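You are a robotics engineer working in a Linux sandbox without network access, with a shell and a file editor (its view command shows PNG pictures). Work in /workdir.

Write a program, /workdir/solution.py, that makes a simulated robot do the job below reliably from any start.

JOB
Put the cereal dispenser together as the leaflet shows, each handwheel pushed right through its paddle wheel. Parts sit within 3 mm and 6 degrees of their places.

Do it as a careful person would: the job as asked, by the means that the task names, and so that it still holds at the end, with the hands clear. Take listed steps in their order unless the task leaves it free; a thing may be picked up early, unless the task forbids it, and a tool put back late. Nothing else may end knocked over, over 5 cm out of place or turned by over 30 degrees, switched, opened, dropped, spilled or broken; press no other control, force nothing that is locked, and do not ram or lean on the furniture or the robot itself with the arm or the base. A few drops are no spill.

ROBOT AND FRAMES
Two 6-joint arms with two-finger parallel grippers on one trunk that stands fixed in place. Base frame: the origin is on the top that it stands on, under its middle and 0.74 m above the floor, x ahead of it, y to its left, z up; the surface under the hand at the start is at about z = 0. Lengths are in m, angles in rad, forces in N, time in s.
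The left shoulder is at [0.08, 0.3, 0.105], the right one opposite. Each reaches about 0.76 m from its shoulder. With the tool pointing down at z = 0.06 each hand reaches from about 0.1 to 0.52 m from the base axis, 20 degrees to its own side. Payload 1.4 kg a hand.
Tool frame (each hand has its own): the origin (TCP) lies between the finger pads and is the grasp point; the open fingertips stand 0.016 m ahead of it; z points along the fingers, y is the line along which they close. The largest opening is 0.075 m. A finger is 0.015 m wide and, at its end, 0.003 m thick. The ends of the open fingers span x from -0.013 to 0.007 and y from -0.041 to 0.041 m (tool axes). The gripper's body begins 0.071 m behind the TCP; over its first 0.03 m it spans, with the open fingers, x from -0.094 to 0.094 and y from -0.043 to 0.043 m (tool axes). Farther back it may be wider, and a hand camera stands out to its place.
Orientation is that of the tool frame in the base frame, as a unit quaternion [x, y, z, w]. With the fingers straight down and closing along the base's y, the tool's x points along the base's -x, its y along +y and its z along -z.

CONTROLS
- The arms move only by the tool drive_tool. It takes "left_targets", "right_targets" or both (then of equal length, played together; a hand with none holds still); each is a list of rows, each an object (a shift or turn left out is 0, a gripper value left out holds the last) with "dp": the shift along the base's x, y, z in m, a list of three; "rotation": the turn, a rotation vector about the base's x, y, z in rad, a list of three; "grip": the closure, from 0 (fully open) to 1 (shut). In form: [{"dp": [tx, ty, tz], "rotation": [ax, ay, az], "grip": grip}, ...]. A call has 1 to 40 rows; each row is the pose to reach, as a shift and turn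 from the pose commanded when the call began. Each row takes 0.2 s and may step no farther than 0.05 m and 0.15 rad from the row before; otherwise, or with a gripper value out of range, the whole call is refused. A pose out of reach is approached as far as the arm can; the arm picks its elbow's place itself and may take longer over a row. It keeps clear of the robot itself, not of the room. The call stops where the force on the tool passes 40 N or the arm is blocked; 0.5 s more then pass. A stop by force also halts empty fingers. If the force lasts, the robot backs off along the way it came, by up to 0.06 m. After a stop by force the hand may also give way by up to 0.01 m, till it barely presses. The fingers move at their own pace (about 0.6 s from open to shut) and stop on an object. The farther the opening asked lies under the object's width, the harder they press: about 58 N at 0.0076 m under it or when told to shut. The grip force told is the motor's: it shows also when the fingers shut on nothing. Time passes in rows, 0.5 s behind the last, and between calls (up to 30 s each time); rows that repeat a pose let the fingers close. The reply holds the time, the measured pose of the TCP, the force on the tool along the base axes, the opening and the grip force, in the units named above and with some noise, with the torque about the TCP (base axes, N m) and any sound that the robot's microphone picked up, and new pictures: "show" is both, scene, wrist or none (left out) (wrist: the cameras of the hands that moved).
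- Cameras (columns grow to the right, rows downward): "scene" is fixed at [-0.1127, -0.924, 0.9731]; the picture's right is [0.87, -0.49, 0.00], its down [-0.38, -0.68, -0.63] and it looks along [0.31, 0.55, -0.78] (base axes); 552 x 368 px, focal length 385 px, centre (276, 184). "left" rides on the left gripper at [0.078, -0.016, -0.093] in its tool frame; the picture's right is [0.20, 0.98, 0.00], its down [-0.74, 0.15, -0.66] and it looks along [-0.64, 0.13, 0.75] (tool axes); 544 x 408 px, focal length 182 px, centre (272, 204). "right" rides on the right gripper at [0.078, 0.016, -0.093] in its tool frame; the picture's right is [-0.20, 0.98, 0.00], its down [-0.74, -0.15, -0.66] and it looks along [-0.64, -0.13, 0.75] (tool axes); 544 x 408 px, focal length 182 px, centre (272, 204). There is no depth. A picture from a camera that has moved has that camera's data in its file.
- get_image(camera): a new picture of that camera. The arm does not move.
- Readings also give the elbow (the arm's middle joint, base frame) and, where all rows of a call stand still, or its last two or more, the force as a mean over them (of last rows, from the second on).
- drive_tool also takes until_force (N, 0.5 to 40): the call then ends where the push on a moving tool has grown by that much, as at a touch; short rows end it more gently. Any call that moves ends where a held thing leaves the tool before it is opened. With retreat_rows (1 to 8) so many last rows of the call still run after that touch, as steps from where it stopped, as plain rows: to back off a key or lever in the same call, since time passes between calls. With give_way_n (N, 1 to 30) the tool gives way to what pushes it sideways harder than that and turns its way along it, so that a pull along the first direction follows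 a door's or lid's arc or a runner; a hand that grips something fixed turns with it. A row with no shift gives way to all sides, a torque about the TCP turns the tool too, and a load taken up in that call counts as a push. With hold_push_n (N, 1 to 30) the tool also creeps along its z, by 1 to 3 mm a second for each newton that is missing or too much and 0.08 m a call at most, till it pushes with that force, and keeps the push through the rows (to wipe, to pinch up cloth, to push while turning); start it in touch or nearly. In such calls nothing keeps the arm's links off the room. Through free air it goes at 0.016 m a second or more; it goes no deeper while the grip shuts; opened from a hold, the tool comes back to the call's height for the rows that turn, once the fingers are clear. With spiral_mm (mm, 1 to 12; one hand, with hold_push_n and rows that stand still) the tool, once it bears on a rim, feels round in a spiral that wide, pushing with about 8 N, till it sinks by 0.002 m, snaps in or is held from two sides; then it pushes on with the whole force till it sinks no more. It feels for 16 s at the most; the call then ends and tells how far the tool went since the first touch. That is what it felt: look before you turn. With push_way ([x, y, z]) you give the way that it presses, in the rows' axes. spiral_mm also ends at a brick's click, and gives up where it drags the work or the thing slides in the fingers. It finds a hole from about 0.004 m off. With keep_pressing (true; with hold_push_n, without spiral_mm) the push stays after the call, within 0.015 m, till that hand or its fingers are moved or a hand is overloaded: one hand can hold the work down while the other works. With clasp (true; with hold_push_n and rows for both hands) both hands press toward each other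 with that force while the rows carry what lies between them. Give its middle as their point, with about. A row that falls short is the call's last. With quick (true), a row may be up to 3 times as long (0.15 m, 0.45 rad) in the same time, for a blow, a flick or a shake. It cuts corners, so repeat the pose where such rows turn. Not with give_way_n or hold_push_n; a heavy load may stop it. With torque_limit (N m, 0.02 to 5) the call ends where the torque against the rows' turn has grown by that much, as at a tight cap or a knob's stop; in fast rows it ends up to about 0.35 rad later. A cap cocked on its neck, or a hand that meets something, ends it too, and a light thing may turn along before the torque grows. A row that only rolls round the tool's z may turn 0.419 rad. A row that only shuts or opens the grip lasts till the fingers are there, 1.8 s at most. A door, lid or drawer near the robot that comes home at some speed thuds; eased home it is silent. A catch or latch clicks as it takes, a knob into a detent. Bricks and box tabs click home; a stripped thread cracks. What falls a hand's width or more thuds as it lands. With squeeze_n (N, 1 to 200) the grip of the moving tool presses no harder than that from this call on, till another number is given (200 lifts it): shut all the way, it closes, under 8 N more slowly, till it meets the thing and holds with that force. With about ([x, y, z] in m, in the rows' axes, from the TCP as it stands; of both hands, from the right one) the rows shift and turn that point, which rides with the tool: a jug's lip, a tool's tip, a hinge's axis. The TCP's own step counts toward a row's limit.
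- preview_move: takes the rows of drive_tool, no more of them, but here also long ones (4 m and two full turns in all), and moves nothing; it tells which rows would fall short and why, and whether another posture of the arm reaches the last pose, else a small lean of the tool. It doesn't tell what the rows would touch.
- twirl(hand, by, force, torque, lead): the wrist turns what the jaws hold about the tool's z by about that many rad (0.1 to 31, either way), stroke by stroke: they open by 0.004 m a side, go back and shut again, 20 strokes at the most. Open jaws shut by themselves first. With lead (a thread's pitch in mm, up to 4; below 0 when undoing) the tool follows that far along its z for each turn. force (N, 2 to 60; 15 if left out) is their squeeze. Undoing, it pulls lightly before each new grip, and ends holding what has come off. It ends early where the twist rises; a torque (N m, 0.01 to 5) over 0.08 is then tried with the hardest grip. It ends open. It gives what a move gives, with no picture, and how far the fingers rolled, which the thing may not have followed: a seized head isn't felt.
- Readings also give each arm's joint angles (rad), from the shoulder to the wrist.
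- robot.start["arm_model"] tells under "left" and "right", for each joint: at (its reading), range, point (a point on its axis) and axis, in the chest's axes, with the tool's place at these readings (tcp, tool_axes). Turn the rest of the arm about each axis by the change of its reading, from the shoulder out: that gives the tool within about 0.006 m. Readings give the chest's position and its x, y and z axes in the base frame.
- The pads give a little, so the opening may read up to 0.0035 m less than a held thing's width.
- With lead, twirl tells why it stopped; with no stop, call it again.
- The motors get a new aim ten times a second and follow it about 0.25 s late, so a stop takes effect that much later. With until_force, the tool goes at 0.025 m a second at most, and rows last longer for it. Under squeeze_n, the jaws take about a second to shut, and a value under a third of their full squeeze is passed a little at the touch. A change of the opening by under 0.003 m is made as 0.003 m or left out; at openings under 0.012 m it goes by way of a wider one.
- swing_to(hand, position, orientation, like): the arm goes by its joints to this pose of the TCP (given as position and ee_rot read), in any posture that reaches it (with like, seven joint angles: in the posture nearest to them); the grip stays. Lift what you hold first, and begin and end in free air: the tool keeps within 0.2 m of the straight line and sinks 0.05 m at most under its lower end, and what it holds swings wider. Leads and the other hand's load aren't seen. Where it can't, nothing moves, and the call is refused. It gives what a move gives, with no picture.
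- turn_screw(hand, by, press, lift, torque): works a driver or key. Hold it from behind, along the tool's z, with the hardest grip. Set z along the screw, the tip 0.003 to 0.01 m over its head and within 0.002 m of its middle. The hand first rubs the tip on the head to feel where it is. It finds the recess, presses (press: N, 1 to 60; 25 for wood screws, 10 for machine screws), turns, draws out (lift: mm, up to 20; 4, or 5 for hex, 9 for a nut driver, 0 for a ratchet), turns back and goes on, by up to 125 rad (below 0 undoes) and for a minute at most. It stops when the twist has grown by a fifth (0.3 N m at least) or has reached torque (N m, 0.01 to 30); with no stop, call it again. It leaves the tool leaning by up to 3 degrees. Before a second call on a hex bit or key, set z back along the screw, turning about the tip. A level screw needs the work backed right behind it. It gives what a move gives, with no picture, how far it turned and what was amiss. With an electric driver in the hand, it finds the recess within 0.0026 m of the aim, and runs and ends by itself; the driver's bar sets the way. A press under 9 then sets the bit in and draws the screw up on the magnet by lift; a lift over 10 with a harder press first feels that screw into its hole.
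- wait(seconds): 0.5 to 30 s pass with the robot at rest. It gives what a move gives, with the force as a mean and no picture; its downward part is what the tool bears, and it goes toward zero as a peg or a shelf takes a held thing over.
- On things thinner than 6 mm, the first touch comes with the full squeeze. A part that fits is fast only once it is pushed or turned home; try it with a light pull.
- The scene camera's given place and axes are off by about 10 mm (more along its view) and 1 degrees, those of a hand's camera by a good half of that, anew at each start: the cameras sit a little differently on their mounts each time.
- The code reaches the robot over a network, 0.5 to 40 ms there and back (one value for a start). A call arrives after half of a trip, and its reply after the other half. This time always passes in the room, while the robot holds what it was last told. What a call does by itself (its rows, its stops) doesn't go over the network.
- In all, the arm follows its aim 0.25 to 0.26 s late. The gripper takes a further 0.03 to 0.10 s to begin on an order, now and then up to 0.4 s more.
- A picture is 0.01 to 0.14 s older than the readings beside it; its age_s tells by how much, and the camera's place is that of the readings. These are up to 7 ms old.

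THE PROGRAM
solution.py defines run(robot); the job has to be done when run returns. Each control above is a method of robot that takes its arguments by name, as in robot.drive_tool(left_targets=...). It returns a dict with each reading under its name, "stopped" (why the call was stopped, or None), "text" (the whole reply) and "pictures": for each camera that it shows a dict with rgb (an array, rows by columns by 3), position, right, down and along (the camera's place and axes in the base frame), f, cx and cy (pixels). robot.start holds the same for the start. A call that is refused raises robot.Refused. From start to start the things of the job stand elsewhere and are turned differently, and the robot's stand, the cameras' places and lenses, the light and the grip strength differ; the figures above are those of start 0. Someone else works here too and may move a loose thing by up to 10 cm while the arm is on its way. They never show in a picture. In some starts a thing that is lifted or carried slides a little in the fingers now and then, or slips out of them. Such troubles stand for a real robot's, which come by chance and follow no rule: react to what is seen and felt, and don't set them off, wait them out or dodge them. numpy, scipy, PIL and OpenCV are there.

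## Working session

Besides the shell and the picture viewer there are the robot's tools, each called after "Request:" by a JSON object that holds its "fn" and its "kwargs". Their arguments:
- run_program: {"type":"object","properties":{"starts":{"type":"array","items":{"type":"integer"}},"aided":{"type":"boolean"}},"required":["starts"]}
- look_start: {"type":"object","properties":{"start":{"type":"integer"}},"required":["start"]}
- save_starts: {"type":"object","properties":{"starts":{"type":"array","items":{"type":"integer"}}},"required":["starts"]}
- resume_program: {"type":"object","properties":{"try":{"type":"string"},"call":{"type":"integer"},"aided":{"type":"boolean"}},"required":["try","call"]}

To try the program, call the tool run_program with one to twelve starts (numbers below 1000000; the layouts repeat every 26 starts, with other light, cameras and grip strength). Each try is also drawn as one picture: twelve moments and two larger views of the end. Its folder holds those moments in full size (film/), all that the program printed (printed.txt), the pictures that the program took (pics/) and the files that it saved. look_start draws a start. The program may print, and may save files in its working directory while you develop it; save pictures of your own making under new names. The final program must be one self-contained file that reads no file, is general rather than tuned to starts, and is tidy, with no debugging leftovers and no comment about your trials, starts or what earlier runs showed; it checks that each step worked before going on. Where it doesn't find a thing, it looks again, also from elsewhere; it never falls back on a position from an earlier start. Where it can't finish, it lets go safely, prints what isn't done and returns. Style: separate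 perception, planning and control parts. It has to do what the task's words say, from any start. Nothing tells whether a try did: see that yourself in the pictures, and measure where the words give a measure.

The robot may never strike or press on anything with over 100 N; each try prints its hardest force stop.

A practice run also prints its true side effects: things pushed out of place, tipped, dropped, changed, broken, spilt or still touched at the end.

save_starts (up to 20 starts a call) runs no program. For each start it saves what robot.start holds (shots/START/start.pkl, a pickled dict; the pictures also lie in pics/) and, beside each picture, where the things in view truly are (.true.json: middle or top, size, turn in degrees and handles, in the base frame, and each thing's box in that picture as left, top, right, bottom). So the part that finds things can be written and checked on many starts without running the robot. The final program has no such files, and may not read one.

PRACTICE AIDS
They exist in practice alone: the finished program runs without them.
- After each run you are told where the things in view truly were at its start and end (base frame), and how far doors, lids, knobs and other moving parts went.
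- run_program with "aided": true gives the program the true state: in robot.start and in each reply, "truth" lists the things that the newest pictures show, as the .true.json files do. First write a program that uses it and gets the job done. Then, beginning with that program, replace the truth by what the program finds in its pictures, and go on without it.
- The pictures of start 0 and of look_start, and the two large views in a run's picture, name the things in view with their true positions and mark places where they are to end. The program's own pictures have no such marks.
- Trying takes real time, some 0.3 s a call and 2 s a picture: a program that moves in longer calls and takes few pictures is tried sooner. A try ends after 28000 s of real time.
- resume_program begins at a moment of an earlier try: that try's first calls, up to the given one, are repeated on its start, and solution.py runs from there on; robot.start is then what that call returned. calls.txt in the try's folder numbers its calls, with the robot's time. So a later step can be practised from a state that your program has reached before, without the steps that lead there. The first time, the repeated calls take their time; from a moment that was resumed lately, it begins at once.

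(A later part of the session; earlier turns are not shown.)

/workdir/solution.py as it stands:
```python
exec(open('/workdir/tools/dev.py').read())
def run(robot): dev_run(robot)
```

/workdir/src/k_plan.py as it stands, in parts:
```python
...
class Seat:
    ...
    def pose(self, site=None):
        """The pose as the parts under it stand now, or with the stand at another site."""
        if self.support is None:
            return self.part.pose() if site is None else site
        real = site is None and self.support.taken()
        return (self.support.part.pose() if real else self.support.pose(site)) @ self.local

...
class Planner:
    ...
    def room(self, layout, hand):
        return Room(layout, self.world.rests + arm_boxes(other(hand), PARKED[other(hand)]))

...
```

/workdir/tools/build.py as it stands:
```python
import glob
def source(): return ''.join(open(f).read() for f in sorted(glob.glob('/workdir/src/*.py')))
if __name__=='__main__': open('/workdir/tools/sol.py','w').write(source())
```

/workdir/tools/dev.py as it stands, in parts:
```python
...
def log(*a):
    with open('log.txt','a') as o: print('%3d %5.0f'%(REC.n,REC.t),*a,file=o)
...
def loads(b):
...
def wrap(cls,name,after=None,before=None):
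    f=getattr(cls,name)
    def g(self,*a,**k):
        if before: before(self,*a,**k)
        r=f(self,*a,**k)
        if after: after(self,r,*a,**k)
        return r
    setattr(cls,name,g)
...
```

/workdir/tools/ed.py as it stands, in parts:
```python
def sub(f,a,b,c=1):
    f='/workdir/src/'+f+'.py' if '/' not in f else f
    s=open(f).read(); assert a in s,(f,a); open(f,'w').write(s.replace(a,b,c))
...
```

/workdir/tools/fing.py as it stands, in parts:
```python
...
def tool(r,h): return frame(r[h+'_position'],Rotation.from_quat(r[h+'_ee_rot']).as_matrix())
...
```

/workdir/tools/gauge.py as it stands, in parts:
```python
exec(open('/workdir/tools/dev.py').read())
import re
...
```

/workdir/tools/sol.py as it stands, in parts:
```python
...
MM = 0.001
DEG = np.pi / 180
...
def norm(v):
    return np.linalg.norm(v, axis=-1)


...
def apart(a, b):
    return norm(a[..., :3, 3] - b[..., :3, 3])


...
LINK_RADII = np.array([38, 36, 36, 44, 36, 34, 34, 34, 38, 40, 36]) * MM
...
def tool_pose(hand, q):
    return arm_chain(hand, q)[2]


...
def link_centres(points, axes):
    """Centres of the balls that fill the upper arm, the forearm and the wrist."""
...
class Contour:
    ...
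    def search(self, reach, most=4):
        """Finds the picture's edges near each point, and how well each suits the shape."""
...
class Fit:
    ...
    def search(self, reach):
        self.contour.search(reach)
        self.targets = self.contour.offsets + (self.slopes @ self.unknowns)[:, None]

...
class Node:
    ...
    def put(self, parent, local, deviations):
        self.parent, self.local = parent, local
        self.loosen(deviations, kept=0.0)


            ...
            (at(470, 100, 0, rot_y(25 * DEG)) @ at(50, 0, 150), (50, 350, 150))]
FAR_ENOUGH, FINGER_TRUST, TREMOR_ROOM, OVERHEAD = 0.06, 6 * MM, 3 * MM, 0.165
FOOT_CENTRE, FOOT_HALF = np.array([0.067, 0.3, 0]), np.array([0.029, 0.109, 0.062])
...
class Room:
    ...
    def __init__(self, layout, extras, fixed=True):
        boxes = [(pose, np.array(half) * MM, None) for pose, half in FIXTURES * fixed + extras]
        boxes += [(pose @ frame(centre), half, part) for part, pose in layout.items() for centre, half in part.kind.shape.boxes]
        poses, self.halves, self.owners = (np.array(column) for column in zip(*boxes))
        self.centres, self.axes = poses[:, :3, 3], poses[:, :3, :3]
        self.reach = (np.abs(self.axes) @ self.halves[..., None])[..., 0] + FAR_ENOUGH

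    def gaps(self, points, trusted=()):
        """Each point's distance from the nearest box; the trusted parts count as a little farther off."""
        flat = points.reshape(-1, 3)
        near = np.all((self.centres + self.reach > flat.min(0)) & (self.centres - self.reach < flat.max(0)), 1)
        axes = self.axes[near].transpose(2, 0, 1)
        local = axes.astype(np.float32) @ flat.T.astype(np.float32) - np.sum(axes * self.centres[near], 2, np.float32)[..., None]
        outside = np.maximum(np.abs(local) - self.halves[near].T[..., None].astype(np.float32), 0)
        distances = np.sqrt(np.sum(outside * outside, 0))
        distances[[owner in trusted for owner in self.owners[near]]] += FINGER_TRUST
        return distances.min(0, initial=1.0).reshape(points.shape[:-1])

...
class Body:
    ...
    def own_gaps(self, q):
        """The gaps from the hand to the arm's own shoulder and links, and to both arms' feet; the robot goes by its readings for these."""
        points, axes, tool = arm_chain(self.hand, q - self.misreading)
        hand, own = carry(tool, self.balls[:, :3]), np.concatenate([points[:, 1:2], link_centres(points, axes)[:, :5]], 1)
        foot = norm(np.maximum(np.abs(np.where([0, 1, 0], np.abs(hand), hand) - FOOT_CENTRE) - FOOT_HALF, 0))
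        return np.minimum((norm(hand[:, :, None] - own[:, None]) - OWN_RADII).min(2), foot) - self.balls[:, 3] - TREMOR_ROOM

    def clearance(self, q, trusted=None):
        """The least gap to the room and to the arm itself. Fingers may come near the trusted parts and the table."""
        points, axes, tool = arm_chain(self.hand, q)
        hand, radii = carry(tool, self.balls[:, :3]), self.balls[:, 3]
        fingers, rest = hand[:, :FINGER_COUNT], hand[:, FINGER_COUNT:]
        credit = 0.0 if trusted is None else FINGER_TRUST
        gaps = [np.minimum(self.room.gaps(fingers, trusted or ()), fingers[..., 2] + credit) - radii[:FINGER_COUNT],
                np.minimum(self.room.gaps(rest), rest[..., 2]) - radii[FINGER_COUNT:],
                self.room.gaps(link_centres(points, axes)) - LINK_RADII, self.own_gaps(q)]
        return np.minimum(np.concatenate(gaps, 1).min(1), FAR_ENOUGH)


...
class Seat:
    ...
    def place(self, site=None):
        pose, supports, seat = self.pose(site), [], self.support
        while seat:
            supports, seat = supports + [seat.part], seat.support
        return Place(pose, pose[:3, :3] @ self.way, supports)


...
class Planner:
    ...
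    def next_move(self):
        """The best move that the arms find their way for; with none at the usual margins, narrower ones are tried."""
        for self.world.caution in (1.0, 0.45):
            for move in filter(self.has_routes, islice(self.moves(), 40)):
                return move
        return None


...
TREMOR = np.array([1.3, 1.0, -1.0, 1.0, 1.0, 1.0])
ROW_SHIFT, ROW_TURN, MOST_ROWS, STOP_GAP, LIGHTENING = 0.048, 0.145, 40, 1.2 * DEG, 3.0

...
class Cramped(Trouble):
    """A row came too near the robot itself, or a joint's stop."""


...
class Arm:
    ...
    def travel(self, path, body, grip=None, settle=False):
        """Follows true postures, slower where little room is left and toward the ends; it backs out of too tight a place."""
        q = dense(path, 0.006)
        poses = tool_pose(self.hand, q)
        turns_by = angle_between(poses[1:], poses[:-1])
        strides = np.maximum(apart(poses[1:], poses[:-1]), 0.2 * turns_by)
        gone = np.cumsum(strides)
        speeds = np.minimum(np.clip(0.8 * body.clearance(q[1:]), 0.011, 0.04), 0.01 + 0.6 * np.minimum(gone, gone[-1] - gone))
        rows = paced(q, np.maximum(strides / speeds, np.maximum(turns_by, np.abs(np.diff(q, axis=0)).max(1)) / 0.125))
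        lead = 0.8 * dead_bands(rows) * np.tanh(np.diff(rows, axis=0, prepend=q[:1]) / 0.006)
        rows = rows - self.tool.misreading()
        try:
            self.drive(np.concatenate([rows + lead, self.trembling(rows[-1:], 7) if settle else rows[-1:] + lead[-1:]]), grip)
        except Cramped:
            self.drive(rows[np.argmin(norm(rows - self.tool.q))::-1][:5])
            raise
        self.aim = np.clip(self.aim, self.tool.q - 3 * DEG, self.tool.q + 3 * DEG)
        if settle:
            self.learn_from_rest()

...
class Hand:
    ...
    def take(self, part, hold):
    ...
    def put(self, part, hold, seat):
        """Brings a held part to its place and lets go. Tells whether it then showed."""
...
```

```bash
cd /workdir; export OMP_NUM_THREADS=1 OPENBLAS_NUM_THREADS=1; grep -n "glide" tools/dev.py | cut -c1-400; cat > /tmp/t.py <<'E'
import glob,re,numpy as np,pickle
out=[];N=0
for d in sorted(glob.glob('/workdir/runs/*_start*')):
    if int(d.split('/')[-1][:3])<70: continue
    try: L=open(d+'/log.txt').read().split('\n')
    except: continue
    mv=''
    for i,l in enumerate(L):
        if 'MOVE' in l: mv=l[10:45]
        m=re.search(r'glide err \[(.*?)\] \[(.*?)\] F (\[.*\])',l)
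        if m:
            N+=1
            e=np.array(m.group(1).split(),float)
            if np.linalg.norm(e)>13: out.append((d.split('/')[-1],l[:100],mv,'| next:',L[i+1][10:50]))
print(N,len(out))
for o in out[:60]: print(*o)
E
python3 /tmp/t.py | cut -c1-220
```

```text
105:        log('  glide err',(R@e[:3]/MM).round(1),(R@e[3:]/DEG).round(1),'F',self.reply[self.hand+'_contact_force'])
106:    wrap(Arm,'glide',gl); wrap(Arm,'haul',gl)
17877 97
070_start339 539  1277   glide err [ 2.6 -2.3 12.9] [-2.4 -1.6  0.2] F [-0.1, 0.2, -0.1] MOVE hopper left 1.6 seat [ 28.   4 | next:  look left  ho 0.50/428
070_start339 551  1310   glide err [ -0.8   4.8 -12.2] [ 1.9  0.  -0.3] F [-0.8, 0.9, -4.0] MOVE hopper right 1.2 seat [-96. -3 | next:  look right  ho 0.60/213
070_start343  62   130   glide err [ -4.5   2.  -12.7] [0.7 1.8 0.1] F [-2.7, -0.1, -5.6] MOVE hopper right 4.9 [ 0.42 -0.78] | next:  look right  ho 0.44/289
070_start343 357   786   glide err [-5.2 -2.1 12.1] [-1.4 -0.  -0.2] F [-0.8, 1.4, 0.9] MOVE orange handwheel left 0.8 seat | next:   glide err [-0.7 -0.9  1.2] [-0.3  0.  
070_start344 664  1789   glide err [ -0.5  -6.5 -16.2] [-2.5  0.3  0.1] F [-1.0, -0.8, -4.8] MOVE hopper right 1.4 seat [ 78.  - | next:  look right  ho 0.62/215
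070_start345  69   191   glide err [-0.9  7.9 14.3] [-0.4  0.5  0.2] F [-0.1, 3.6, 12.9] MOVE hopper right 4.4 [ 0.1 -0.5] [ | next:   glide err [ 0.7  0.9 -2.6] [ 0.3  0.2 
070_start347 138   338   glide err [ -1.4  -5.4 -12.1] [-1.8  1.3  0. ] F [1.2, 4.5, -0.9] MOVE bridge right 8.7 seat [ 72.  5 | next:  look right  br 0.61/508
070_start347 360   789   glide err [ -1.7   5.5 -12. ] [ 1.9  0.3 -0.1] F [0.5, 3.0, -4.2] MOVE hopper right 1.4 seat [-92.  - | next:  look right  ho 0.56/240
071_start349  52   110   glide err [ 1.2 -4.  13.3] [-2.  -0.5  0. ] F [-0.1, 2.0, 0.9] MOVE hopper right 4.3 [ 0.24 -0.8 ] | next:   glide err [ 0.5  1.7 -3. ] [0.3 0.2 0.
071_start349  60   124   glide err [ 2.  -5.3 14. ] [-2.2 -0.4  0.2] F [0.0, -3.1, 2.2] MOVE hopper right 2.9 [ 0.16 -0.8 ] | next:   glide err [ 0.7  0.8 -0.4] [-0.1 -0.  
071_start349  68   138   glide err [ 1.  -4.3 15.3] [-2.6 -0.2 -0. ] F [-0.6, -0.8, 1.2] MOVE hopper right 3.0 [ 0.1 -0.8] [ | next:   glide err [ 0.9  0.6 -0.3] [-0.2 -0.1 
071_start349  79   155   glide err [ 0.4 -3.6 13.2] [-1.9 -0.4  0.1] F [0.5, -0.2, 1.6] MOVE hopper right 3.6 [ 0.3 -0.8] [ | next:   glide err [-0.6  0.3 -0.1] [-0.4  0.2 
071_start349  87   172   glide err [ 1.5 -3.2 13.4] [-1.8 -1.2 -0. ] F [-2.6, 5.2, -2.7] MOVE hopper right 3.4 [ 0.34 -0.78] | next:   glide err [ 0.2 -1.6  3.5] [-0.4 -0.2 
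071_start349  95   190   glide err [ 2.3 -2.3 12.9] [-1.3 -1.6  0.2] F [0.7, -1.7, 2.0] MOVE hopper right 3.8 [ 0.38 -0.74] | next:   glide err [ 0.7 -0.4  2.9] [-0.3 -0.7 
071_start349 106   212   glide err [ 3.2 -3.2 15.1] [-2.4 -1.   0.1] F [0.5, 0.0, 0.4] MOVE hopper right 4.0 [ 0.2 -0.8] [ | next:   glide err [0.3 0.2 1.5] [-0.3 -0.1  0.
071_start349 114   228   glide err [ 1.7 -3.  13.5] [-2.2  0.1 -0.1] F [0.5, -0.3, 1.7] MOVE hopper right 3.9 [ 0.2 -0.8] [ | next:   glide err [ 0.4  0.  -0.7] [-0.   0.5 
071_start349 122   247   glide err [ 1.5 -4.4 14.4] [-2.3 -1.3 -0.1] F [-0.9, 2.4, 0.3] MOVE hopper right 3.9 [ 0.28 -0.8 ] | next:   glide err [-0.3 -0.7  1.9] [-0.1 -0.3 
071_start349 133   268   glide err [ 1.3 -3.3 14.9] [-2.4 -1.1 -0.2] F [0.8, 0.0, 0.8] MOVE hopper right 4.0 [ 0.38 -0.74] | next:   glide err [-0.2 -0.9  1.7] [-0.4  0.4 
071_start349 141   285   glide err [ 1.8 -4.2 15.2] [-1.8 -1.7 -0.1] F [-0.6, -0.1, 0.8] MOVE hopper right 4.4 [ 0.42 -0.74] | next:   glide err [-0.3 -1.1  2.5] [-0.1 -0.1 
071_start349 527  1087   glide err [ -4.2   2.4 -15. ] [ 1.5  2.  -0. ] F [0.4, -0.6, -2.8] MOVE hopper right 1.5 seat [-41.    | next:  look right  ho 0.55/248
071_start352 149   351   glide err [ -1.9  -4.4 -13.4] [-1.8  1.  -0.1] F [-2.8, -6.5, -3.4] MOVE bridge right 7.6 seat [ 68.  5 | next:  look right  br 0.34/523
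071_start352 372   782   glide err [  0.1   5.9 -14.6] [2.7 0.3 0.3] F [-0.5, -1.0, -2.6] MOVE hopper right 1.3 seat [-92. -1 | next:  look right  ho 0.60/204
071_start352 422   902   glide err [ -6.2   0.8 -15.8] [ 0.4  2.5 -0.3] F [-1.1, 0.3, -4.4] MOVE hopper right 2.3 seat [ -8.    | next:  look right  ho 0.50/384
071_start356 376   790   glide err [ -0.6   4.8 -13.9] [2.4 0.1 0.2] F [0.6, 0.2, -3.2] MOVE hopper right 1.4 seat [-92. -1 | next:  look right  ho 0.60/237
073_start362 611  1338   glide err [ 7.7 -4.7 30.2] [-5.5 -3.3  1.1] F [-1.4, 1.9, 2.5] MOVE orange handwheel left 0.4 seat | next:    misfit@64 34.5 -7.2 [ 4.9  7.2 32.6  
073_start362 659  1521   glide err [-22.3   1.1  -1.3] [-0.4  6.2 -0.4] F [-7.8, 0.6, 0.3] MOVE orange handwheel left 0.4 seat | next:    misfit@0 10.5 20.8 [ -3.2 -20.2  -5.6
073_start362 665  1552   glide err [19.4 -3.1  2.2] [-2.3 -2.5  3.7] F [5.0, -0.5, -1.3] MOVE orange handwheel left 0.4 seat | next:   glide err [ 23.2   4.2 -18. ] [3.3 0.4
073_start362 666  1561   glide err [ 23.2   4.2 -18. ] [3.3 0.4 5.1] F [3.9, 4.0, -3.8] MOVE orange handwheel left 0.4 seat | next: TROUBLE the orange handwheel does not go
073_start363 400   934   glide err [ 5.   9.9 16.7] [ 3.7 -1.7 -0.2] F [0.5, 1.5, 1.5] MOVE hopper right 1.6 seat [ 74.  1 | next:   glide err [ 3.3  2.8 15.6] [ 2.2 -2.1 
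073_start363 401   938   glide err [ 3.3  2.8 15.6] [ 2.2 -2.1 -0.7] F [1.2, 0.8, 4.8] MOVE hopper right 1.6 seat [ 74.  1 | next:   grip 0 -> 0.0
073_start363 405   943   glide err [ -4.3  -3.4 -15.4] [-2.6  1.2  0.5] F [0.5, -0.4, -0.1] MOVE hopper right 1.6 seat [ 74.  1 | next: TROUBLE the fingers did not close on the
073_start365 120   282   glide err [  5.2 -11.9   6.1] [-2.9 -1.5 -1. ] F [-2.7, 4.4, -5.2] MOVE bridge left 5.6 seat [-11. -23 | next:    misfit@28 15.6 10.4 [13.5  3.3  6.3  
073_start369 279   603   glide err [-0.7  1.8 16.6] [-1.  -2.9 -0.2] F [-1.5, 1.8, 9.6] MOVE paddle wheel right 2.1 seat [- | next:    misfit@0 1.8 15.1 [-1.4  0.5 14.3  2.
073_start369 337   738   glide err [-8.3 -3.4 23. ] [-3.4 -1.8 -1.3] F [-2.6, 1.1, 2.1] MOVE orange handwheel left 2.2 seat | next:    misfit@0 25.5 6.3 [ 3.6 -6.4 24.3  1.
083_start372  73   131   glide err [16.8 -1.9 -0.5] [-0.2 -2.9  2.4] F [-8.3, 2.7, -1.4] MOVE stand right 0.1 [ 0.31 -0.2 ]  | next:  look right  st 0.47/426
083_start373 242   520   glide err [-0.7  1.2 13.3] [-0.2 -1.9 -0.2] F [-0.1, -1.5, 7.2] MOVE paddle wheel right 1.7 seat [- | next:    misfit@0 1.4 11.4 [-1.1  0.2 11.   1.
083_start375  44    97   glide err [ -5.2   0.  -12.3] [-0.2  1.9  0.2] F [-1.2, -0.8, -3.9] MOVE hopper right 3.9 [ 0.38 -0.74] | next:  look right  ho 0.55/522
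083_start375  92   170   glide err [14.4  6.9 -3. ] [ 1.1 -2.9 -0.6] F [-3.6, 1.3, -6.5] MOVE stand right 0.7 [ 0.31 -0.18]  | next:  look right  st 0.40/548
083_start375 380   808   glide err [ -4.    2.9 -15.7] [ 1.4  1.9 -0.2] F [0.6, 0.8, -2.8] MOVE hopper right 1.7 seat [-41.    | next:  look right  ho 0.60/211
083_start378 391   841   glide err [ -0.2   6.1 -14.4] [2.7 0.2 0.1] F [0.6, 0.5, -4.0] MOVE hopper right 1.4 seat [-91. -1 | next:  look right  ho 0.51/213
083_start378 426   912   glide err [ -5.8   1.3 -12.5] [0.7 1.9 0.1] F [-1.6, 0.7, -3.7] MOVE hopper right 1.5 seat [-24.    | next:  look right  ho 0.62/448
083_start380 461   989   glide err [ -3.6   2.9 -12.6] [ 1.2  1.8 -0.1] F [-0.3, -0.1, -2.9] MOVE hopper right 1.3 seat [-38.    | next:  look right  ho 0.59/234
083_start382 362   783   glide err [ -0.    6.1 -16.4] [ 2.7  0.2 -0.1] F [-0.3, -1.7, -4.4] MOVE hopper right 1.5 seat [-92. -1 | next:  look right  ho 0.42/174
086_start384 172   376   glide err [ -2.8  -6.  -13. ] [-1.7  1.  -0.2] F [-2.1, -5.2, -3.8] MOVE bridge right 8.2 seat [ 66.  4 | next:  look right  br 0.59/507
086_start385 390   824   glide err [ -3.5  -3.4 -15.6] [-1.6  1.7 -0. ] F [0.9, 0.4, -2.8] MOVE hopper right 1.5 seat [ 52.    | next:  look right  ho 0.41/414
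086_start387 173   412   glide err [ -2.4  -5.3 -12.4] [-1.9  1.2  0.1] F [1.6, 2.0, -0.8] MOVE bridge right 4.7 seat [ 58.  4 | next:  look right  br 0.53/511
086_start387 473  1023   glide err [ -2.3   4.8 -13.8] [ 2.2  0.6 -0. ] F [0.7, -0.1, -3.3] MOVE hopper right 1.2 seat [-79.  - | next:  look right  ho 0.48/283
086_start388 421   929   glide err [ -2.9   5.  -12.6] [1.9 1.1 0. ] F [-0.3, 1.0, -3.7] MOVE hopper right 1.2 seat [-69.    | next:  look right  ho 0.55/281
086_start392 386   820   glide err [ -1.5  -4.6 -15.6] [-2.1  0.6  0.2] F [0.3, -0.2, -4.0] MOVE hopper right 1.5 seat [ 74.    | next:  look right  ho 0.63/228
086_start392 421   890   glide err [ -5.5   0.4 -12.5] [0.3 2.2 0. ] F [-0.5, 0.7, -4.0] MOVE hopper right 1.2 seat [-18. -2 | next:  look right  ho 0.64/222
086_start395 364   799   glide err [ -3.5  -2.9 -14.3] [-1.1  1.8 -0.1] F [0.4, -0.6, -4.1] MOVE hopper right 1.3 seat [ 32. -1 | next:  look right  ho 0.67/224
086_start395 424   919   glide err [ -2.8  -2.6 -12.9] [-1.1  1.1 -0.1] F [0.6, 0.4, -2.7] MOVE orange lid right 2.5 seat [ 40 | next:  look right  orli 0.50/276
092_start396 258   642   glide err [ -2.  -14.1  42.1] [-5.6  0.3 -0.3] F [-3.4, 3.8, 24.1] MOVE bridge left 8.6 [ 0.12 -0.1 ]  | next:   glide err [ -1.9 -13.   43.3] [-5.   1
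092_start396 259   649   glide err [ -1.9 -13.   43.3] [-5.   1.2 -0.4] F [-2.9, 3.2, 25.7] MOVE bridge left 8.6 [ 0.12 -0.1 ]  | next:   glide err [ -6.    0.3 -18. ] [ 0.9  4
092_start396 260   653   glide err [ -6.    0.3 -18. ] [ 0.9  4.  -0.4] F [-0.7, -0.6, 1.6] MOVE bridge left 8.6 [ 0.12 -0.1 ]  | next: TROUBLE the bridge does not come down on
092_start397 241   564   glide err [ 3.7  0.4 15.3] [-0.9 -2.1  0.1] F [-0.2, 1.5, 3.3] MOVE chute left 7.9 seat [ 92. -43. | next:    misfit@9 5.7 16.1 [ 0.   5.6 15.6  2.
092_start397 278   697   glide err [ -1.   -1.2 -14.8] [ 1.3  1.8 -0.1] F [0.8, 2.1, -2.8] MOVE chute left 7.9 seat [ 92. -43. | next:    misfit@21 3.0 -14.3 [  0.   -2.9 -14.
092_start397 446  1042   glide err [-15.6   0.9   1.3] [0.4 3.  0.3] F [-2.0, 0.0, 0.2] MOVE green handwheel right 10.5 sea | next:   glide err [0.4 0.1 1.6] [ 0.1 -0.2  0.
092_start399 365   767   glide err [ -0.3   4.6 -14.5] [1.9 0.3 0.1] F [0.3, 2.6, -4.6] MOVE hopper right 1.5 seat [-83.  - | next:  look right  ho 0.55/247
092_start401 374   781   glide err [ -4.1   2.5 -15.5] [ 1.4  2.  -0. ] F [-0.9, -0.7, -3.2] MOVE hopper right 1.2 seat [-41.    | next:  look right  ho 0.62/203
```

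```bash
cd /workdir; export OMP_NUM_THREADS=1 OPENBLAS_NUM_THREADS=1; cp -r src old/src100; cat > /tmp/e.py <<'E'
exec(open('/workdir/tools/ed.py').read())
sub('j_room','FAR_ENOUGH, FINGER_TRUST, TREMOR_ROOM, OVERHEAD = 0.06, 6 * MM, 3 * MM, 0.165','FAR_ENOUGH, FINGER_TRUST, LINK_DOUBT, TREMOR_ROOM, OVERHEAD = 0.06, 6 * MM, 14 * MM, 3 * MM, 0.165')
sub('j_room','''        self.centres, self.axes = poses[:, :3, 3], poses[:, :3, :3]
''','''        self.centres, self.axes, self.parts = poses[:, :3, 3], poses[:, :3, :3], set(layout)
''')
sub('j_room','''    def gaps(self, points, trusted=()):
        """Each point's distance from the nearest box; the trusted parts count as a little farther off."""''','''    def gaps(self, points, parts=(), credit=FINGER_TRUST):
        """Each point's distance from the nearest box; those of the given parts count as farther off by the credit."""''')
sub('j_room','''distances[[owner in trusted for owner in self.owners[near]]] += FINGER_TRUST''','''distances[[owner in parts for owner in self.owners[near]]] += credit''')
sub('j_room','''        """The least gap to the room and to the arm itself. Fingers may come near the trusted parts and the table."""''','''        """The least gap to the room and the arm itself. Fingers may come near trusted parts; the unseen links keep well off all."""''')
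sub('j_room','''self.room.gaps(link_centres(points, axes)) - LINK_RADII, self.own_gaps(q)]''','''self.room.gaps(link_centres(points, axes), self.room.parts, -LINK_DOUBT) - LINK_RADII, self.own_gaps(q)]''')
sub('m_control','''ROW_SHIFT, ROW_TURN, MOST_ROWS, STOP_GAP, LIGHTENING = 0.048, 0.145, 40, 1.2 * DEG, 3.0''','''ROW_SHIFT, ROW_TURN, MOST_ROWS, STOP_GAP, LIGHTENING, HELD_UP = 0.048, 0.145, 40, 1.2 * DEG, 3.0, 0.04''')
sub('m_control','''"""A row came too near the robot itself, or a joint's stop."""''','''"""The arm fell short, as it came too near the robot itself or a joint's stop, or was held up by something."""''')
sub('m_control','''if settle else rows[-1:] + lead[-1:]]), grip)
''','''if settle else rows[-1:] + lead[-1:]]), grip)
            if apart(self.tool.pose(), poses[-1]) > HELD_UP:
                raise Cramped(f"the {self.hand} arm is held up")
''')
E
cat tools/ed.py; python3 /tmp/e.py; python3 tools/build.py; grep -n "\.gaps(" src/*.py | cut -c1-170; sed -n 100,125p tools/dev.py | cut -c1-260; sed -n 225,520p src/k_plan.py
```

```text
def sub(f,a,b,c=1):
    f='/workdir/src/'+f+'.py' if '/' not in f else f
    s=open(f).read(); assert a in s,(f,a); open(f,'w').write(s.replace(a,b,c))
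def cut(f,a,b,new):
    """replace from the start of a up to (not including) b"""
    f='/workdir/src/'+f+'.py'; s=open(f).read(); i=s.index(a); j=s.index(b,i+1) if b else len(s); open(f,'w').write(s[:i]+new+s[j:])
src/j_room.py:71:        gaps = [np.minimum(self.room.gaps(fingers, trusted or ()), fingers[..., 2] + credit) - radii[:FINGER_COUNT],
src/j_room.py:72:                np.minimum(self.room.gaps(rest), rest[..., 2]) - radii[FINGER_COUNT:],
src/j_room.py:73:                self.room.gaps(link_centres(points, axes), self.room.parts, -LINK_DOUBT) - LINK_RADII, self.own_gaps(q)]
src/k_plan.py:401:                and sweep.gaps(carry(layout[seat.part], seat.part.kind.skin) * [1, 1, 0]).min() < 0.012]
        log(' look',camera,out)
        return s
    Eyes.study=study2
    def gl(self,r,targets,*a,**k):
        e=offset(targets[-1],self.tool.pose()); R=targets[-1][:3,:3]
        log('  glide err',(R@e[:3]/MM).round(1),(R@e[3:]/DEG).round(1),'F',self.reply[self.hand+'_contact_force'])
    wrap(Arm,'glide',gl); wrap(Arm,'haul',gl)
    wrap(Arm,'grip',lambda self,r,o:log('  grip %.0f -> %.1f'%(o/MM,self.tool.opening/MM)))
    wrap(Seat,'misfit',lambda self,r,gap:log('   misfit@%.0f %.1f %.1f'%(gap/MM,r[0]/MM,r[1]/MM),(offset(self.pose_at(gap),self.part.pose())/spread(1,1)).round(1)))
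    def fd(self,r,part,seat,aside,gap,dip=0):
        T=REC.T; R=seat.place().supports[-1].pose()[:3,:3].T; tc=[t for t in T if 'chute' in t['name']]; th=[t for t in T if TN.get(t['name'])==part.name]; x=''
        if tc and th:
            th=th[0]; tc=min(tc,key=lambda t:norm(np.array(t['centre'])-th['centre'])); v=R@(np.array(th['centre'])-tc['centre'])/MM
            x='true %.1f cht %d hwt %d z %d x %.1f'%(-v[1]-10.3+18*np.sin(tc['tilt']*DEG),tc['tilt'],th['tilt'],th['centre'][2]*1000,v[0])
        log(' FEED to %.0f aside %s -> %.1f tilt %.1f'%(gap/MM,(R@aside/MM).round().astype(int),r[0]/MM,r[1]/DEG),x)
    wrap(Hand,'feed',fd)
    wrap(Arm,'sweep',lambda self,r,p:log('  circle',len(p),'F',self.reply[self.hand+'_contact_force']))
    wrap(Job,'verify',None,lambda self,seat,shown:log('  verify',short(seat.part),shown,'%.2f'%seat.fault()))
    def done(self,r,m):
        p=m.part; log('  DONE',p.name,(offset(m.seat.local,p.local)/spread(1,1)).round(1) if m.seat and p.parent else '',truth(p,self.world))
    def mv(self,m):
        REC.move=m; log('MOVE',m.part.name,m.take.hand,'%.1f'%m.cost,'seat' if m.seat else m.put.place.pose[:2,3],joints_for(m.take.hand,m.take.tool)/DEG//1,joints_for(m.put.hand,m.put.tool)/DEG//1,'plan %.0fs'%(time.process_time()-REC.t0))
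    wrap(Job,'carry_out',done,mv)
    def st(self):
        checkpoint(self); REC.t0=time.process_time(); REC.steps=getattr(REC,'steps',0)+1 if 'steps' in REC.__dict__ else 1
        if REC.steps>steps: raise Enough()
class Planner:
    def __init__(self, world):
        self.world, self.seats = world, leaflet_seats(world)
        self.stand = self.seats[0].support.part
        self.site = self.reviewed = None

    def open_seats(self):
        return [seat for seat in self.seats if not seat.taken()]

    def room(self, layout, hand):
        return Room(layout, self.world.rests + arm_boxes(other(hand), PARKED[other(hand)]))

    def holds(self, part, place, layout, taking, grasps=None):
        """For each hand, the best hold for each grasp."""
        return {hand: holds(self.world, hand, part, place, self.room({**layout, part: place.pose}, hand),
                            list(part.kind.grasps_at(place.pose) if grasps is None else grasps[hand]), taking) for hand in SIDES}

    def source(self, part, layout):
        """Where a part is. One that hangs in its seat has to come out by the seat's way, and the stand is not lifted."""
        if part is self.stand:
            return Place(layout[part], 0 * UP)
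        for seat in self.seats:
            place = seat.place()
            if seat.part.kind is part.kind and seat.support.taken() and apart(place.pose, layout[part]) < seat.depth + 0.02:
                return Place(layout[part], place.way, place.supports)
        return Place(layout[part])

    def present_hold(self, part):
        """How a part is held now, in the form in which holds are planned."""
        grasp = Grasp(inverse(part.local), part.grasp.width, part.grasp.opening, margins=0.4)
        hold = Hold(part.parent.hand, grasp, Place(part.pose()), part.parent.pose(), 0 * UP, 0.0)
        return {hold.hand: {grasp: hold}, other(hold.hand): {}}

    def as_held(self, move):
        """The hold at the end of a move, now that the part is in the fingers, or None if it is not possible."""
        place = move.seat.place() if move.seat else move.put.place
        puts = self.holds(move.part, place, self.world.layout(), False, self.present_hold(move.part))
        return next(iter(puts[move.put.hand].values()), None)

    def pushes(self, seat):
        """The hands and tool poses with which a seated handwheel can be pushed, the best first."""
        layout, outward, ranked = self.world.layout(), seat.direction(), []
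        tools = seat.pose() @ at(0, KNOB_FACE + 5) @ turned(Rotation.random(3000, np.random.default_rng(0)).as_matrix()) @ at(z=-10)
        tools = tools[(tools[:, :3, 2] @ outward < 0) & (tools[:, 2, 2] < -0.1)]
        for hand, tool in self.world.tools.items():
            body = Body(tool, self.room({p: pose for p, pose in layout.items() if p is not seat.part}, hand), PUSH_OPENING)
            touches = touching(hand, seat, tools)
            q = joints_for(hand, np.stack([shifted(touches, gap * outward) for gap in (0, STAND_OFF / 2, STAND_OFF)]))
            spare, gap = body.spare(q).min(0), body.clearance(q.reshape(-1, 6), seat.place().supports).reshape(3, -1).min(0)
            costs = 2 * ramp(spare, 0.25, LEAST_ROOM) ** 2 + 3 * ramp(gap, 0.025, LEAST_GAP) ** 2 + tools[:, :3, 2] @ outward + 0.05 * q[0, :, 5] ** 2
            ranked += [(costs[k], body, q[2, k], touches[k]) for k in np.flatnonzero((spare > LEAST_ROOM) & (gap > LEAST_GAP))]
        for _, body, front, touch in sorted(ranked, key=lambda entry: entry[0])[:8]:
            if Route(body, PARKED[body.hand], front).find(rounds=1) is not None:
                yield body.hand, touch

    def nudges(self, seat, lengthwise):
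        """Hands and tool paths, in a tray's axes, that push two opposite walls of it from inside, the best first."""
        layout, ranked = {p: pose for p, pose in self.world.layout().items() if p is not seat.part}, []
        turn, reach, lean = (ACROSS, 97.5, 24 * DEG) if lengthwise else (at(), 37.5, 14 * DEG)
        tips = np.array([at(0, side * reach, height, rot_x(side * lean))
                         for side, height in ((0, 36), (0, 10), (1, 9), (0, 10), (-1, 9), (0, 10), (0, 36))])
        for hand, tool in self.world.tools.items():
            body = Body(tool, self.room(layout, hand), PUSH_OPENING)
            for grasp in (g for flip in turns(rot_z, 2) for g in pinches(flip, 0, 0, 0, range(-40, 41, 10))):
                path = turn @ tips @ grasp.pose
                q = joints_for(hand, seat.pose() @ path)
                spare, gap = body.spare(q).min(), body.clearance(q, seat.place().supports).min()
                if spare > LEAST_ROOM and gap > LEAST_GAP / 2:
                    cost = grasp.cost + 2 * ramp(spare, 0.25, LEAST_ROOM) ** 2 + 3 * ramp(gap, 0.012, 0) ** 2
                    ranked.append((cost + np.abs(q[0] - tool.joints()) @ LEVERS, hand, path))
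        return [(hand, path) for _, hand, path in sorted(ranked, key=lambda entry: entry[0])]

    def direct(self, part, goal, layout, seat=None):
        if part.held():
            takes = self.present_hold(part)
            puts = self.holds(part, goal, layout, False, takes)
            return [Move(part, takes[hand][grasp], put, seat) for hand in SIDES for grasp, put in puts[hand].items()]
        puts = self.holds(part, goal, layout, False)
        takes = self.holds(part, self.source(part, layout), layout, True, puts)
        moves = [Move(part, take, puts[hand][grasp], seat) for hand in SIDES for grasp, take in takes[hand].items()]
        return sorted(moves, key=lambda move: move.cost)

    def layout_before(self, seat, layout, site=None):
        """How things will stand when it is this seat's turn."""
        earlier = self.seats[:self.seats.index(seat)]
        moved = {} if site is None else {self.stand: site}
        return {**layout, **moved, **{s.part: s.pose(site) for s in earlier if site is not None or not s.taken()}}

    def spots(self, part, layout, keep_free):
        """Poses in which the part can lie on the table, and a cost for how near they are to other things.

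        Parts that are left out of the layout could be cleared away, at a cost.
        """
        kind = part.kind
        lies = kind.lies[:1] + [kind.nearest_lie(part.pose()), *kind.teeters] * int(kind.tipped(part.pose()))
        step = (10 if kind.radius > 0.1 else 22.5) * DEG
        poses = np.concatenate([frame(TABLE_SPOTS, rot_z(kind.headings(lie, step))).reshape(-1, 4, 4) @ lie for lie in lies])
        fixed = [box for hand in SIDES for box in arm_boxes(hand, PARKED[hand])]
        room = Room({p: pose for p, pose in layout.items() if p is not part}, self.world.rests + fixed + keep_free)
        gaps = room.floor_gaps(carry(poses, kind.skin)).min(1)
        poses, costs = poses[gaps > SPACING], 2.5 * ramp(gaps[gaps > SPACING], 0.06, SPACING) ** 2
        for p, pose in self.world.layout().items():
            if p not in layout and p is not part:
                costs += 2 * (Room({p: pose}, []).floor_gaps(carry(poses, kind.skin)).min(1) < SPACING + 0.01)
        return poses, costs

    def keep_free(self, part):
        """The table around the stand, where no part is to be set down; tall ones keep farther off."""
        margin = 45 if part.kind.middle[2] > 0.05 else 5
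        here, site = self.stand.pose(), self.seats[0].support.pose(self.site)
        return [(here @ at(z=10), (145, 67, 10)), (site @ at(0, -margin, 10), (140 + margin, 62 + 2 * margin, 10))]

    def rough_costs(self, part, poses, partners, taking):
        """The least cost at each pose, by reach alone, of a hold together with its partner at the other end."""
        best = np.full(len(poses), np.inf)
        for hand, paired in partners.items():
            grasps = sorted(paired, key=lambda grasp: paired[grasp].cost)[:10]
            near = np.flatnonzero(norm((poses[:, :3, 3] - arm_root(hand))[:, :2]) < 0.62)
            for rows in np.array_split(near, len(near) // 200 + 1) if grasps and len(near) else []:
                costs = reaches(self.world, hand, part.kind, Place(poses[rows]), grasps, taking)[1].min(-1)
                best[rows] = np.minimum(best[rows], (costs + [paired[g].cost for g in grasps]).min(-1))
        return best

    def set_aside(self, seat, layout, keep_free=()):
        """Moves that lay a part on the table where it can be taken to its seat from, the best first."""
        part = seat.part
        if part.times_moved >= MOST_MOVES and not part.held():
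            return []
        source = Place(part.pose()) if part.held() else self.source(part, layout)
        takes = self.present_hold(part) if part.held() else self.holds(part, source, layout, True)
        later = self.layout_before(seat, layout, self.site)
        finals = self.holds(part, seat.place(self.site), later, False)
        poses, costs = self.spots(part, layout, self.keep_free(part) + list(keep_free))
        costs += 2 * apart(poses, source.pose) + 2 * apart(poses, seat.pose(self.site))
        costs[(apart(poses, source.pose) < 0.03) & (angle_between(poses, source.pose) < 15 * DEG) & (not part.held())] = np.inf
        totals = costs + self.rough_costs(part, poses, takes, False)
        totals[np.isfinite(totals)] += self.rough_costs(part, poses[np.isfinite(totals)], finals, True)
        moves = []
        for _ in range(120):
            k = np.argmin(totals) if len(totals) else None
            if k is None or totals[k] > min([move.cost + 0.3 for move in moves], default=1e9):
                break
            totals[(apart(poses, poses[k]) < 0.03) & (angle_between(poses, poses[k]) < 12 * DEG)] += 0.5
            totals[k], spot = np.inf, Place(poses[k])
            again = self.holds(part, spot, later, True, finals)
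            onward = min((Move(part, hold, finals[hand][grasp]) for hand in SIDES for grasp, hold in again[hand].items()),
                         key=lambda move: move.cost, default=None)
            for hand, puts in self.holds(part, spot, layout, False, takes).items() if onward else []:
                for grasp, put in puts.items():
                    moves.append(Move(part, takes[hand][grasp], put, onward=onward.take))
                    moves[-1].cost += onward.cost + costs[k]
        return sorted(moves, key=lambda move: move.cost)

    def lay_down(self, part):
        """Moves that only get a held part safely onto the table; if the fingers stand out below it, to just above it."""
        layout, takes = self.world.layout(), self.present_hold(part)
        poses, costs = self.spots(part, layout, [])
        costs += 3 * apart(poses, part.pose()) + self.rough_costs(part, poses, takes, False)
        for height, pose in product((0.0, 0.006, 0.014), poses[np.argsort(costs)[:40]]):
            for hand, puts in self.holds(part, Place(shifted(pose, height * UP)), layout, False, takes).items():
                yield from (Move(part, takes[hand][grasp], put) for grasp, put in puts.items())

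    def site_cost(self, site, takers, bound=np.inf):
        """How awkward the rest of the job is with the stand at this site; a part may have to change hands first."""
        total = 0.0
        for seat in self.open_seats()[::-1]:
            if total < bound:
                found = self.holds(seat.part, seat.place(site), self.layout_before(seat, {}, site), False)
                total += min([hold.cost + 6 * max(hold.cost - 1.2, 0) + 2.5 * (hand not in takers[seat])
                              for hand in SIDES for hold in found[hand].values()] + [UNREACHABLE])
        return total

    def in_the_way(self, site, layout):
        """The seats whose parts lie where the stand would pass on its way to the site."""
        sweep = Room({}, [(blend(self.stand.pose(), site, share) @ at(z=10), (140, 62, 10)) for share in (0.3, 0.65, 1.0)], fixed=False)
        return [seat for seat in self.open_seats() if seat.part in layout
                and sweep.gaps(carry(layout[seat.part], seat.part.kind.skin) * [1, 1, 0]).min() < 0.012]

    def choose_site(self, layout):
        """Where the stand should be for the hands to work on it with ease, or None if it may as well stay."""
        here = self.stand.pose()
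        takers = {seat: [hand for hand, found in self.holds(seat.part, Place(seat.part.pose()), {}, True).items() if found]
                  for seat in self.open_seats()}
        least, best = self.site_cost(here, takers) - 2.5, None
        sites = SITES[Room({}, self.world.rests).floor_gaps(carry(SITES, self.stand.kind.skin)).min(1) > 0.012]
        efforts = [20 * apart(site, here) + 6 * angle_between(site, here) + 2 * len(self.in_the_way(site, layout)) for site in sites]
        for k in np.argsort(efforts)[:60]:
            cost = efforts[k] + self.site_cost(sites[k], takers, least - efforts[k] - 1)
            if cost < least - 1:
                least, best = cost + 0.7, sites[k]
        return best

    def shift_stand(self, layout):
        """Moves that bring the stand to a handy site, or clear its way there."""
        here = self.stand.pose()
        is_at = lambda pose: pose is not None and apart(here, pose) < 0.015 and angle_between(here, pose) < 5 * DEG
        if self.stand.times_moved >= MOST_MOVES:
            self.site = None
        elif not is_at(self.reviewed):
            self.reviewed, self.site = here, self.choose_site(layout)
        if self.site is not None and not is_at(self.site):
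            blockers, slide = self.in_the_way(self.site, layout), Place(self.site, 0 * UP)
            for seat in blockers:
                yield from self.set_aside(seat, layout)[:3]
            if blockers:
                yield from self.make_way(self.set_aside(blockers[0], self.bare(blockers[0].part)))
            else:
                yield from self.direct(self.stand, slide, layout)[:4]
                yield from self.make_way(self.direct(self.stand, slide, self.bare(self.stand)))
            self.reviewed = None
        self.site = None

    def bare(self, part):
        """The layout without the loose parts but this one."""
        loose = [seat.part for seat in self.open_seats() if seat.part is not part]
        return {p: pose for p, pose in self.world.layout().items() if p not in loose}

    def hinders(self, other, move):
        """Whether a loose part keeps a move from being made."""
        layout = {**self.bare(move.part), other: other.pose()}
        gap = Room({other: other.pose()}, []).floor_gaps(carry(move.put.place.pose, move.part.kind.skin)).min()
        return (move.onward and gap < SPACING + 0.002) or not all(
            holds(self.world, hold.hand, move.part, hold.place, self.room({**layout, move.part: hold.place.pose}, hold.hand),
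                  [hold.grasp], hold is not move.put) for hold in (move.take, move.put, move.onward) if hold)

    def make_way(self, wanted):
        """Moves that clear away what hinders one of the wanted moves, the one that is least hindered first."""
        layout = self.world.layout()
        hindered = [([seat for seat in self.open_seats() if seat.part in layout and seat.part is not move.part
                      and self.hinders(seat.part, move)], move) for move in wanted[:10]]
        for seats, move in sorted(hindered, key=lambda entry: len(entry[0]) + 9 * (not entry[0]))[:3]:
            half = np.abs(move.part.kind.skin).max(0) / MM + 60
            for seat in seats:
                yield from self.set_aside(seat, layout, [(hold.place.pose, half) for hold in (move.take, move.put)])[:2]

    def will_be_blocked(self, seat, layout):
        """Whether the growing dispenser would keep the hands from a part that is needed later."""
        later = self.layout_before(seat, layout)
        if self.direct(seat.part, seat.place(), later):
            return False
        takes = self.holds(seat.part, self.source(seat.part, layout), later, True)
        return min([hold.cost for hand in SIDES for hold in takes[hand].values()], default=UNREACHABLE) > 3.5

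    def moves(self):
        """What could be moved next, the best first."""
        layout, seats = self.world.layout(), self.open_seats()
        first = seats[0]
        for seat in seats:
            if seat.part.held():
                if seat is first and self.stand.known and not seat.upset():
                    yield from (move for move in self.direct(seat.part, seat.place(), layout, seat) if move.put.cost < 5)
                yield from self.set_aside(seat, layout)[:8]
                yield from self.lay_down(seat.part)
                return
        if not (first.part.known and self.stand.known):
            return
        yield from self.shift_stand(layout)
        for seat in seats[1:]:
            if seat.part.known and self.will_be_blocked(seat, layout):
                yield from self.set_aside(seat, layout)[:3]
        direct = self.direct(first.part, first.place(), layout, first)
        yield from (move for move in direct if move.cost < 6)
        yield from sorted(self.set_aside(first, layout) + direct, key=lambda move: move.cost + 2 * (move.seat is None))[:8]
        bare = self.bare(first.part)
        yield from self.make_way(self.direct(first.part, first.place(), bare, first))
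        yield from self.make_way(self.set_aside(first, bare))

    def has_routes(self, move):
        part, tool, layout = move.part, self.world.tools[move.put.hand], self.world.layout()
        joints = lambda hold, shift: joints_for(tool.hand, shifted(hold.tool, shift))
        goal, rounds = joints(move.put, move.put.place.way), 3 if move.seat else 1
        if part.held():
            return Route(present_body(self.world, tool.hand), tool.joints(), goal).find() is not None
        empty = Body(tool, self.room(layout, tool.hand), move.take.grasp.opening)
        laden = Body(tool, self.room({p: pose for p, pose in layout.items() if p is not part}, tool.hand), move.take.grasp.width,
                     carry(inverse(move.take.tool) @ move.take.place.pose, part.kind.skin))
        return ((part is self.stand or Route(laden, joints(move.take, move.take.place.way), goal).find(rounds) is not None)
                and Route(empty, PARKED[tool.hand], joints(move.take, move.take.back)).find(rounds=1) is not None)

    def next_move(self):
        """The best move that the arms find their way for; with none at the usual margins, narrower ones are tried."""
        for self.world.caution in (1.0, 0.45):
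            for move in filter(self.has_routes, islice(self.moves(), 40)):
                return move
        return None


def showing(world, hand, poses, points):
    """How well, from 0 to 1, each of some points shows to a hand's camera past the open fingers, from each tool pose."""
    mount, balls = world.cameras[hand].local, gripper_balls(hand, WIDEST)[:FINGER_COUNT + 11]
    seen, centres = carry(inverse(poses @ mount), points), carry(inverse(mount), balls[:, :3])
    hidden = np.any(unit(seen) @ unit(centres).T > np.cos((balls[:, 3] + 6 * MM) / norm(centres)), -1)
    return ramp(unit(seen)[..., 2], 0.6, 0.85) * np.minimum(0.25 / norm(seen), 1) * ~hidden


def lookouts(world, points, weights, visited):
```

```bash
cd /workdir; export OMP_NUM_THREADS=1 OPENBLAS_NUM_THREADS=1; python3 - <<'E'
exec(open('/workdir/tools/ed.py').read())
sub('/workdir/tools/dev.py',"    wrap(Arm,'glide',gl); wrap(Arm,'haul',gl)\n","""    wrap(Arm,'glide',gl); wrap(Arm,'haul',gl)
    wrap(Arm,'travel',lambda self,r,path,body,grip=None,settle=False:log('  travel err %.0f'%(apart(self.tool.pose(),tool_pose(self.hand,path[-1]))/MM),settle))
""")
E
cat > tools/cmp.py <<'E'
exec(open('/workdir/tools/dev.py').read())
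k=int(sys.argv[1]); N=0
for d in sorted(glob.glob('/workdir/runs/09[2468]_start*')+glob.glob('/workdir/runs/100_start*')+glob.glob('/workdir/runs/086_start*'))[k::2]:
    if not os.path.exists(d+'/log.txt'): continue
    L=[l for l in open(d+'/log.txt') if ' MOVE ' in l]
    for l in L[-5:]:
        n=int(l.split()[0]); res=[]
        for doubt in (0,14*MM):
            sol.LINK_DOUBT=doubt
            try: job=loads(open(f'{d}/cp_{n}.pkl','rb').read())
            except Exception: break
            m=job.planner.next_move()
            res.append('None' if m is None else '%s %s %.1f %s c%.2f'%(m.part.name,m.take.hand,m.cost,'seat' if m.seat else m.put.place.pose[:2,3],job.world.caution))
        N+=1
        if len(res)==2 and res[0]!=res[1]: print(d.split('/')[-1],n,res[0],'=>',res[1],flush=True)
print(N)
E
(timeout 560 python3 tools/cmp.py 0 > /tmp/c0.txt 2>&1 &  timeout 560 python3 tools/cmp.py 1 > /tmp/c1.txt 2>&1; wait); cat /tmp/c0.txt /tmp/c1.txt | cut -c1-200
```

```text
086_start388 447 orange lid right 2.9 seat c1.00 => orange lid right 3.6 seat c1.00
096_start423 491 orange lid right 2.6 seat c1.00 => orange lid right 2.7 seat c1.00
098_start436 460 orange lid right 2.3 seat c1.00 => orange lid right 4.3 seat c1.00
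100_start440 417 orange lid right 3.2 seat c1.00 => orange lid right 3.6 seat c1.00
165
086_start387 499 orange lid right 3.7 seat c1.00 => orange lid left 3.8 [0.16 0.08] c1.00
086_start391 444 orange lid right 2.8 seat c1.00 => orange lid left 3.6 seat c1.00
086_start393 403 orange lid left 3.9 [0.34 0.1 ] c1.00 => orange lid left 3.9 [0.14 0.1 ] c1.00
086_start393 421 orange lid right 3.0 seat c1.00 => orange lid left 3.8 [0.14 0.1 ] c1.00
092_start398 410 orange lid right 2.3 seat c1.00 => orange lid left 3.4 [0.34 0.1 ] c1.00
094_start408 405 hopper right 3.7 seat c1.00 => hopper right 4.6 seat c1.00
096_start419 922 green lid right 10.9 seat c1.00 => green lid right 9.1 [ 0.44 -0.38] c1.00
098_start434 383 hopper right 3.7 seat c1.00 => hopper right 2.7 [ 0.12 -0.56] c1.00
100_start439 548 orange lid right 2.8 seat c1.00 => orange lid right 3.0 seat c1.00
100_start443 413 orange lid right 3.2 seat c1.00 => orange lid left 4.0 seat c1.00
158
```

```bash
cd /workdir; python3 tools/build.py; cp tools/devsol.py solution.py; cat solution.py; df -h /workdir | tail -1
```

```text
exec(open('/workdir/tools/dev.py').read())
def run(robot): dev_run(robot)
/dev/vda        252G   24G   58G  30% /
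```

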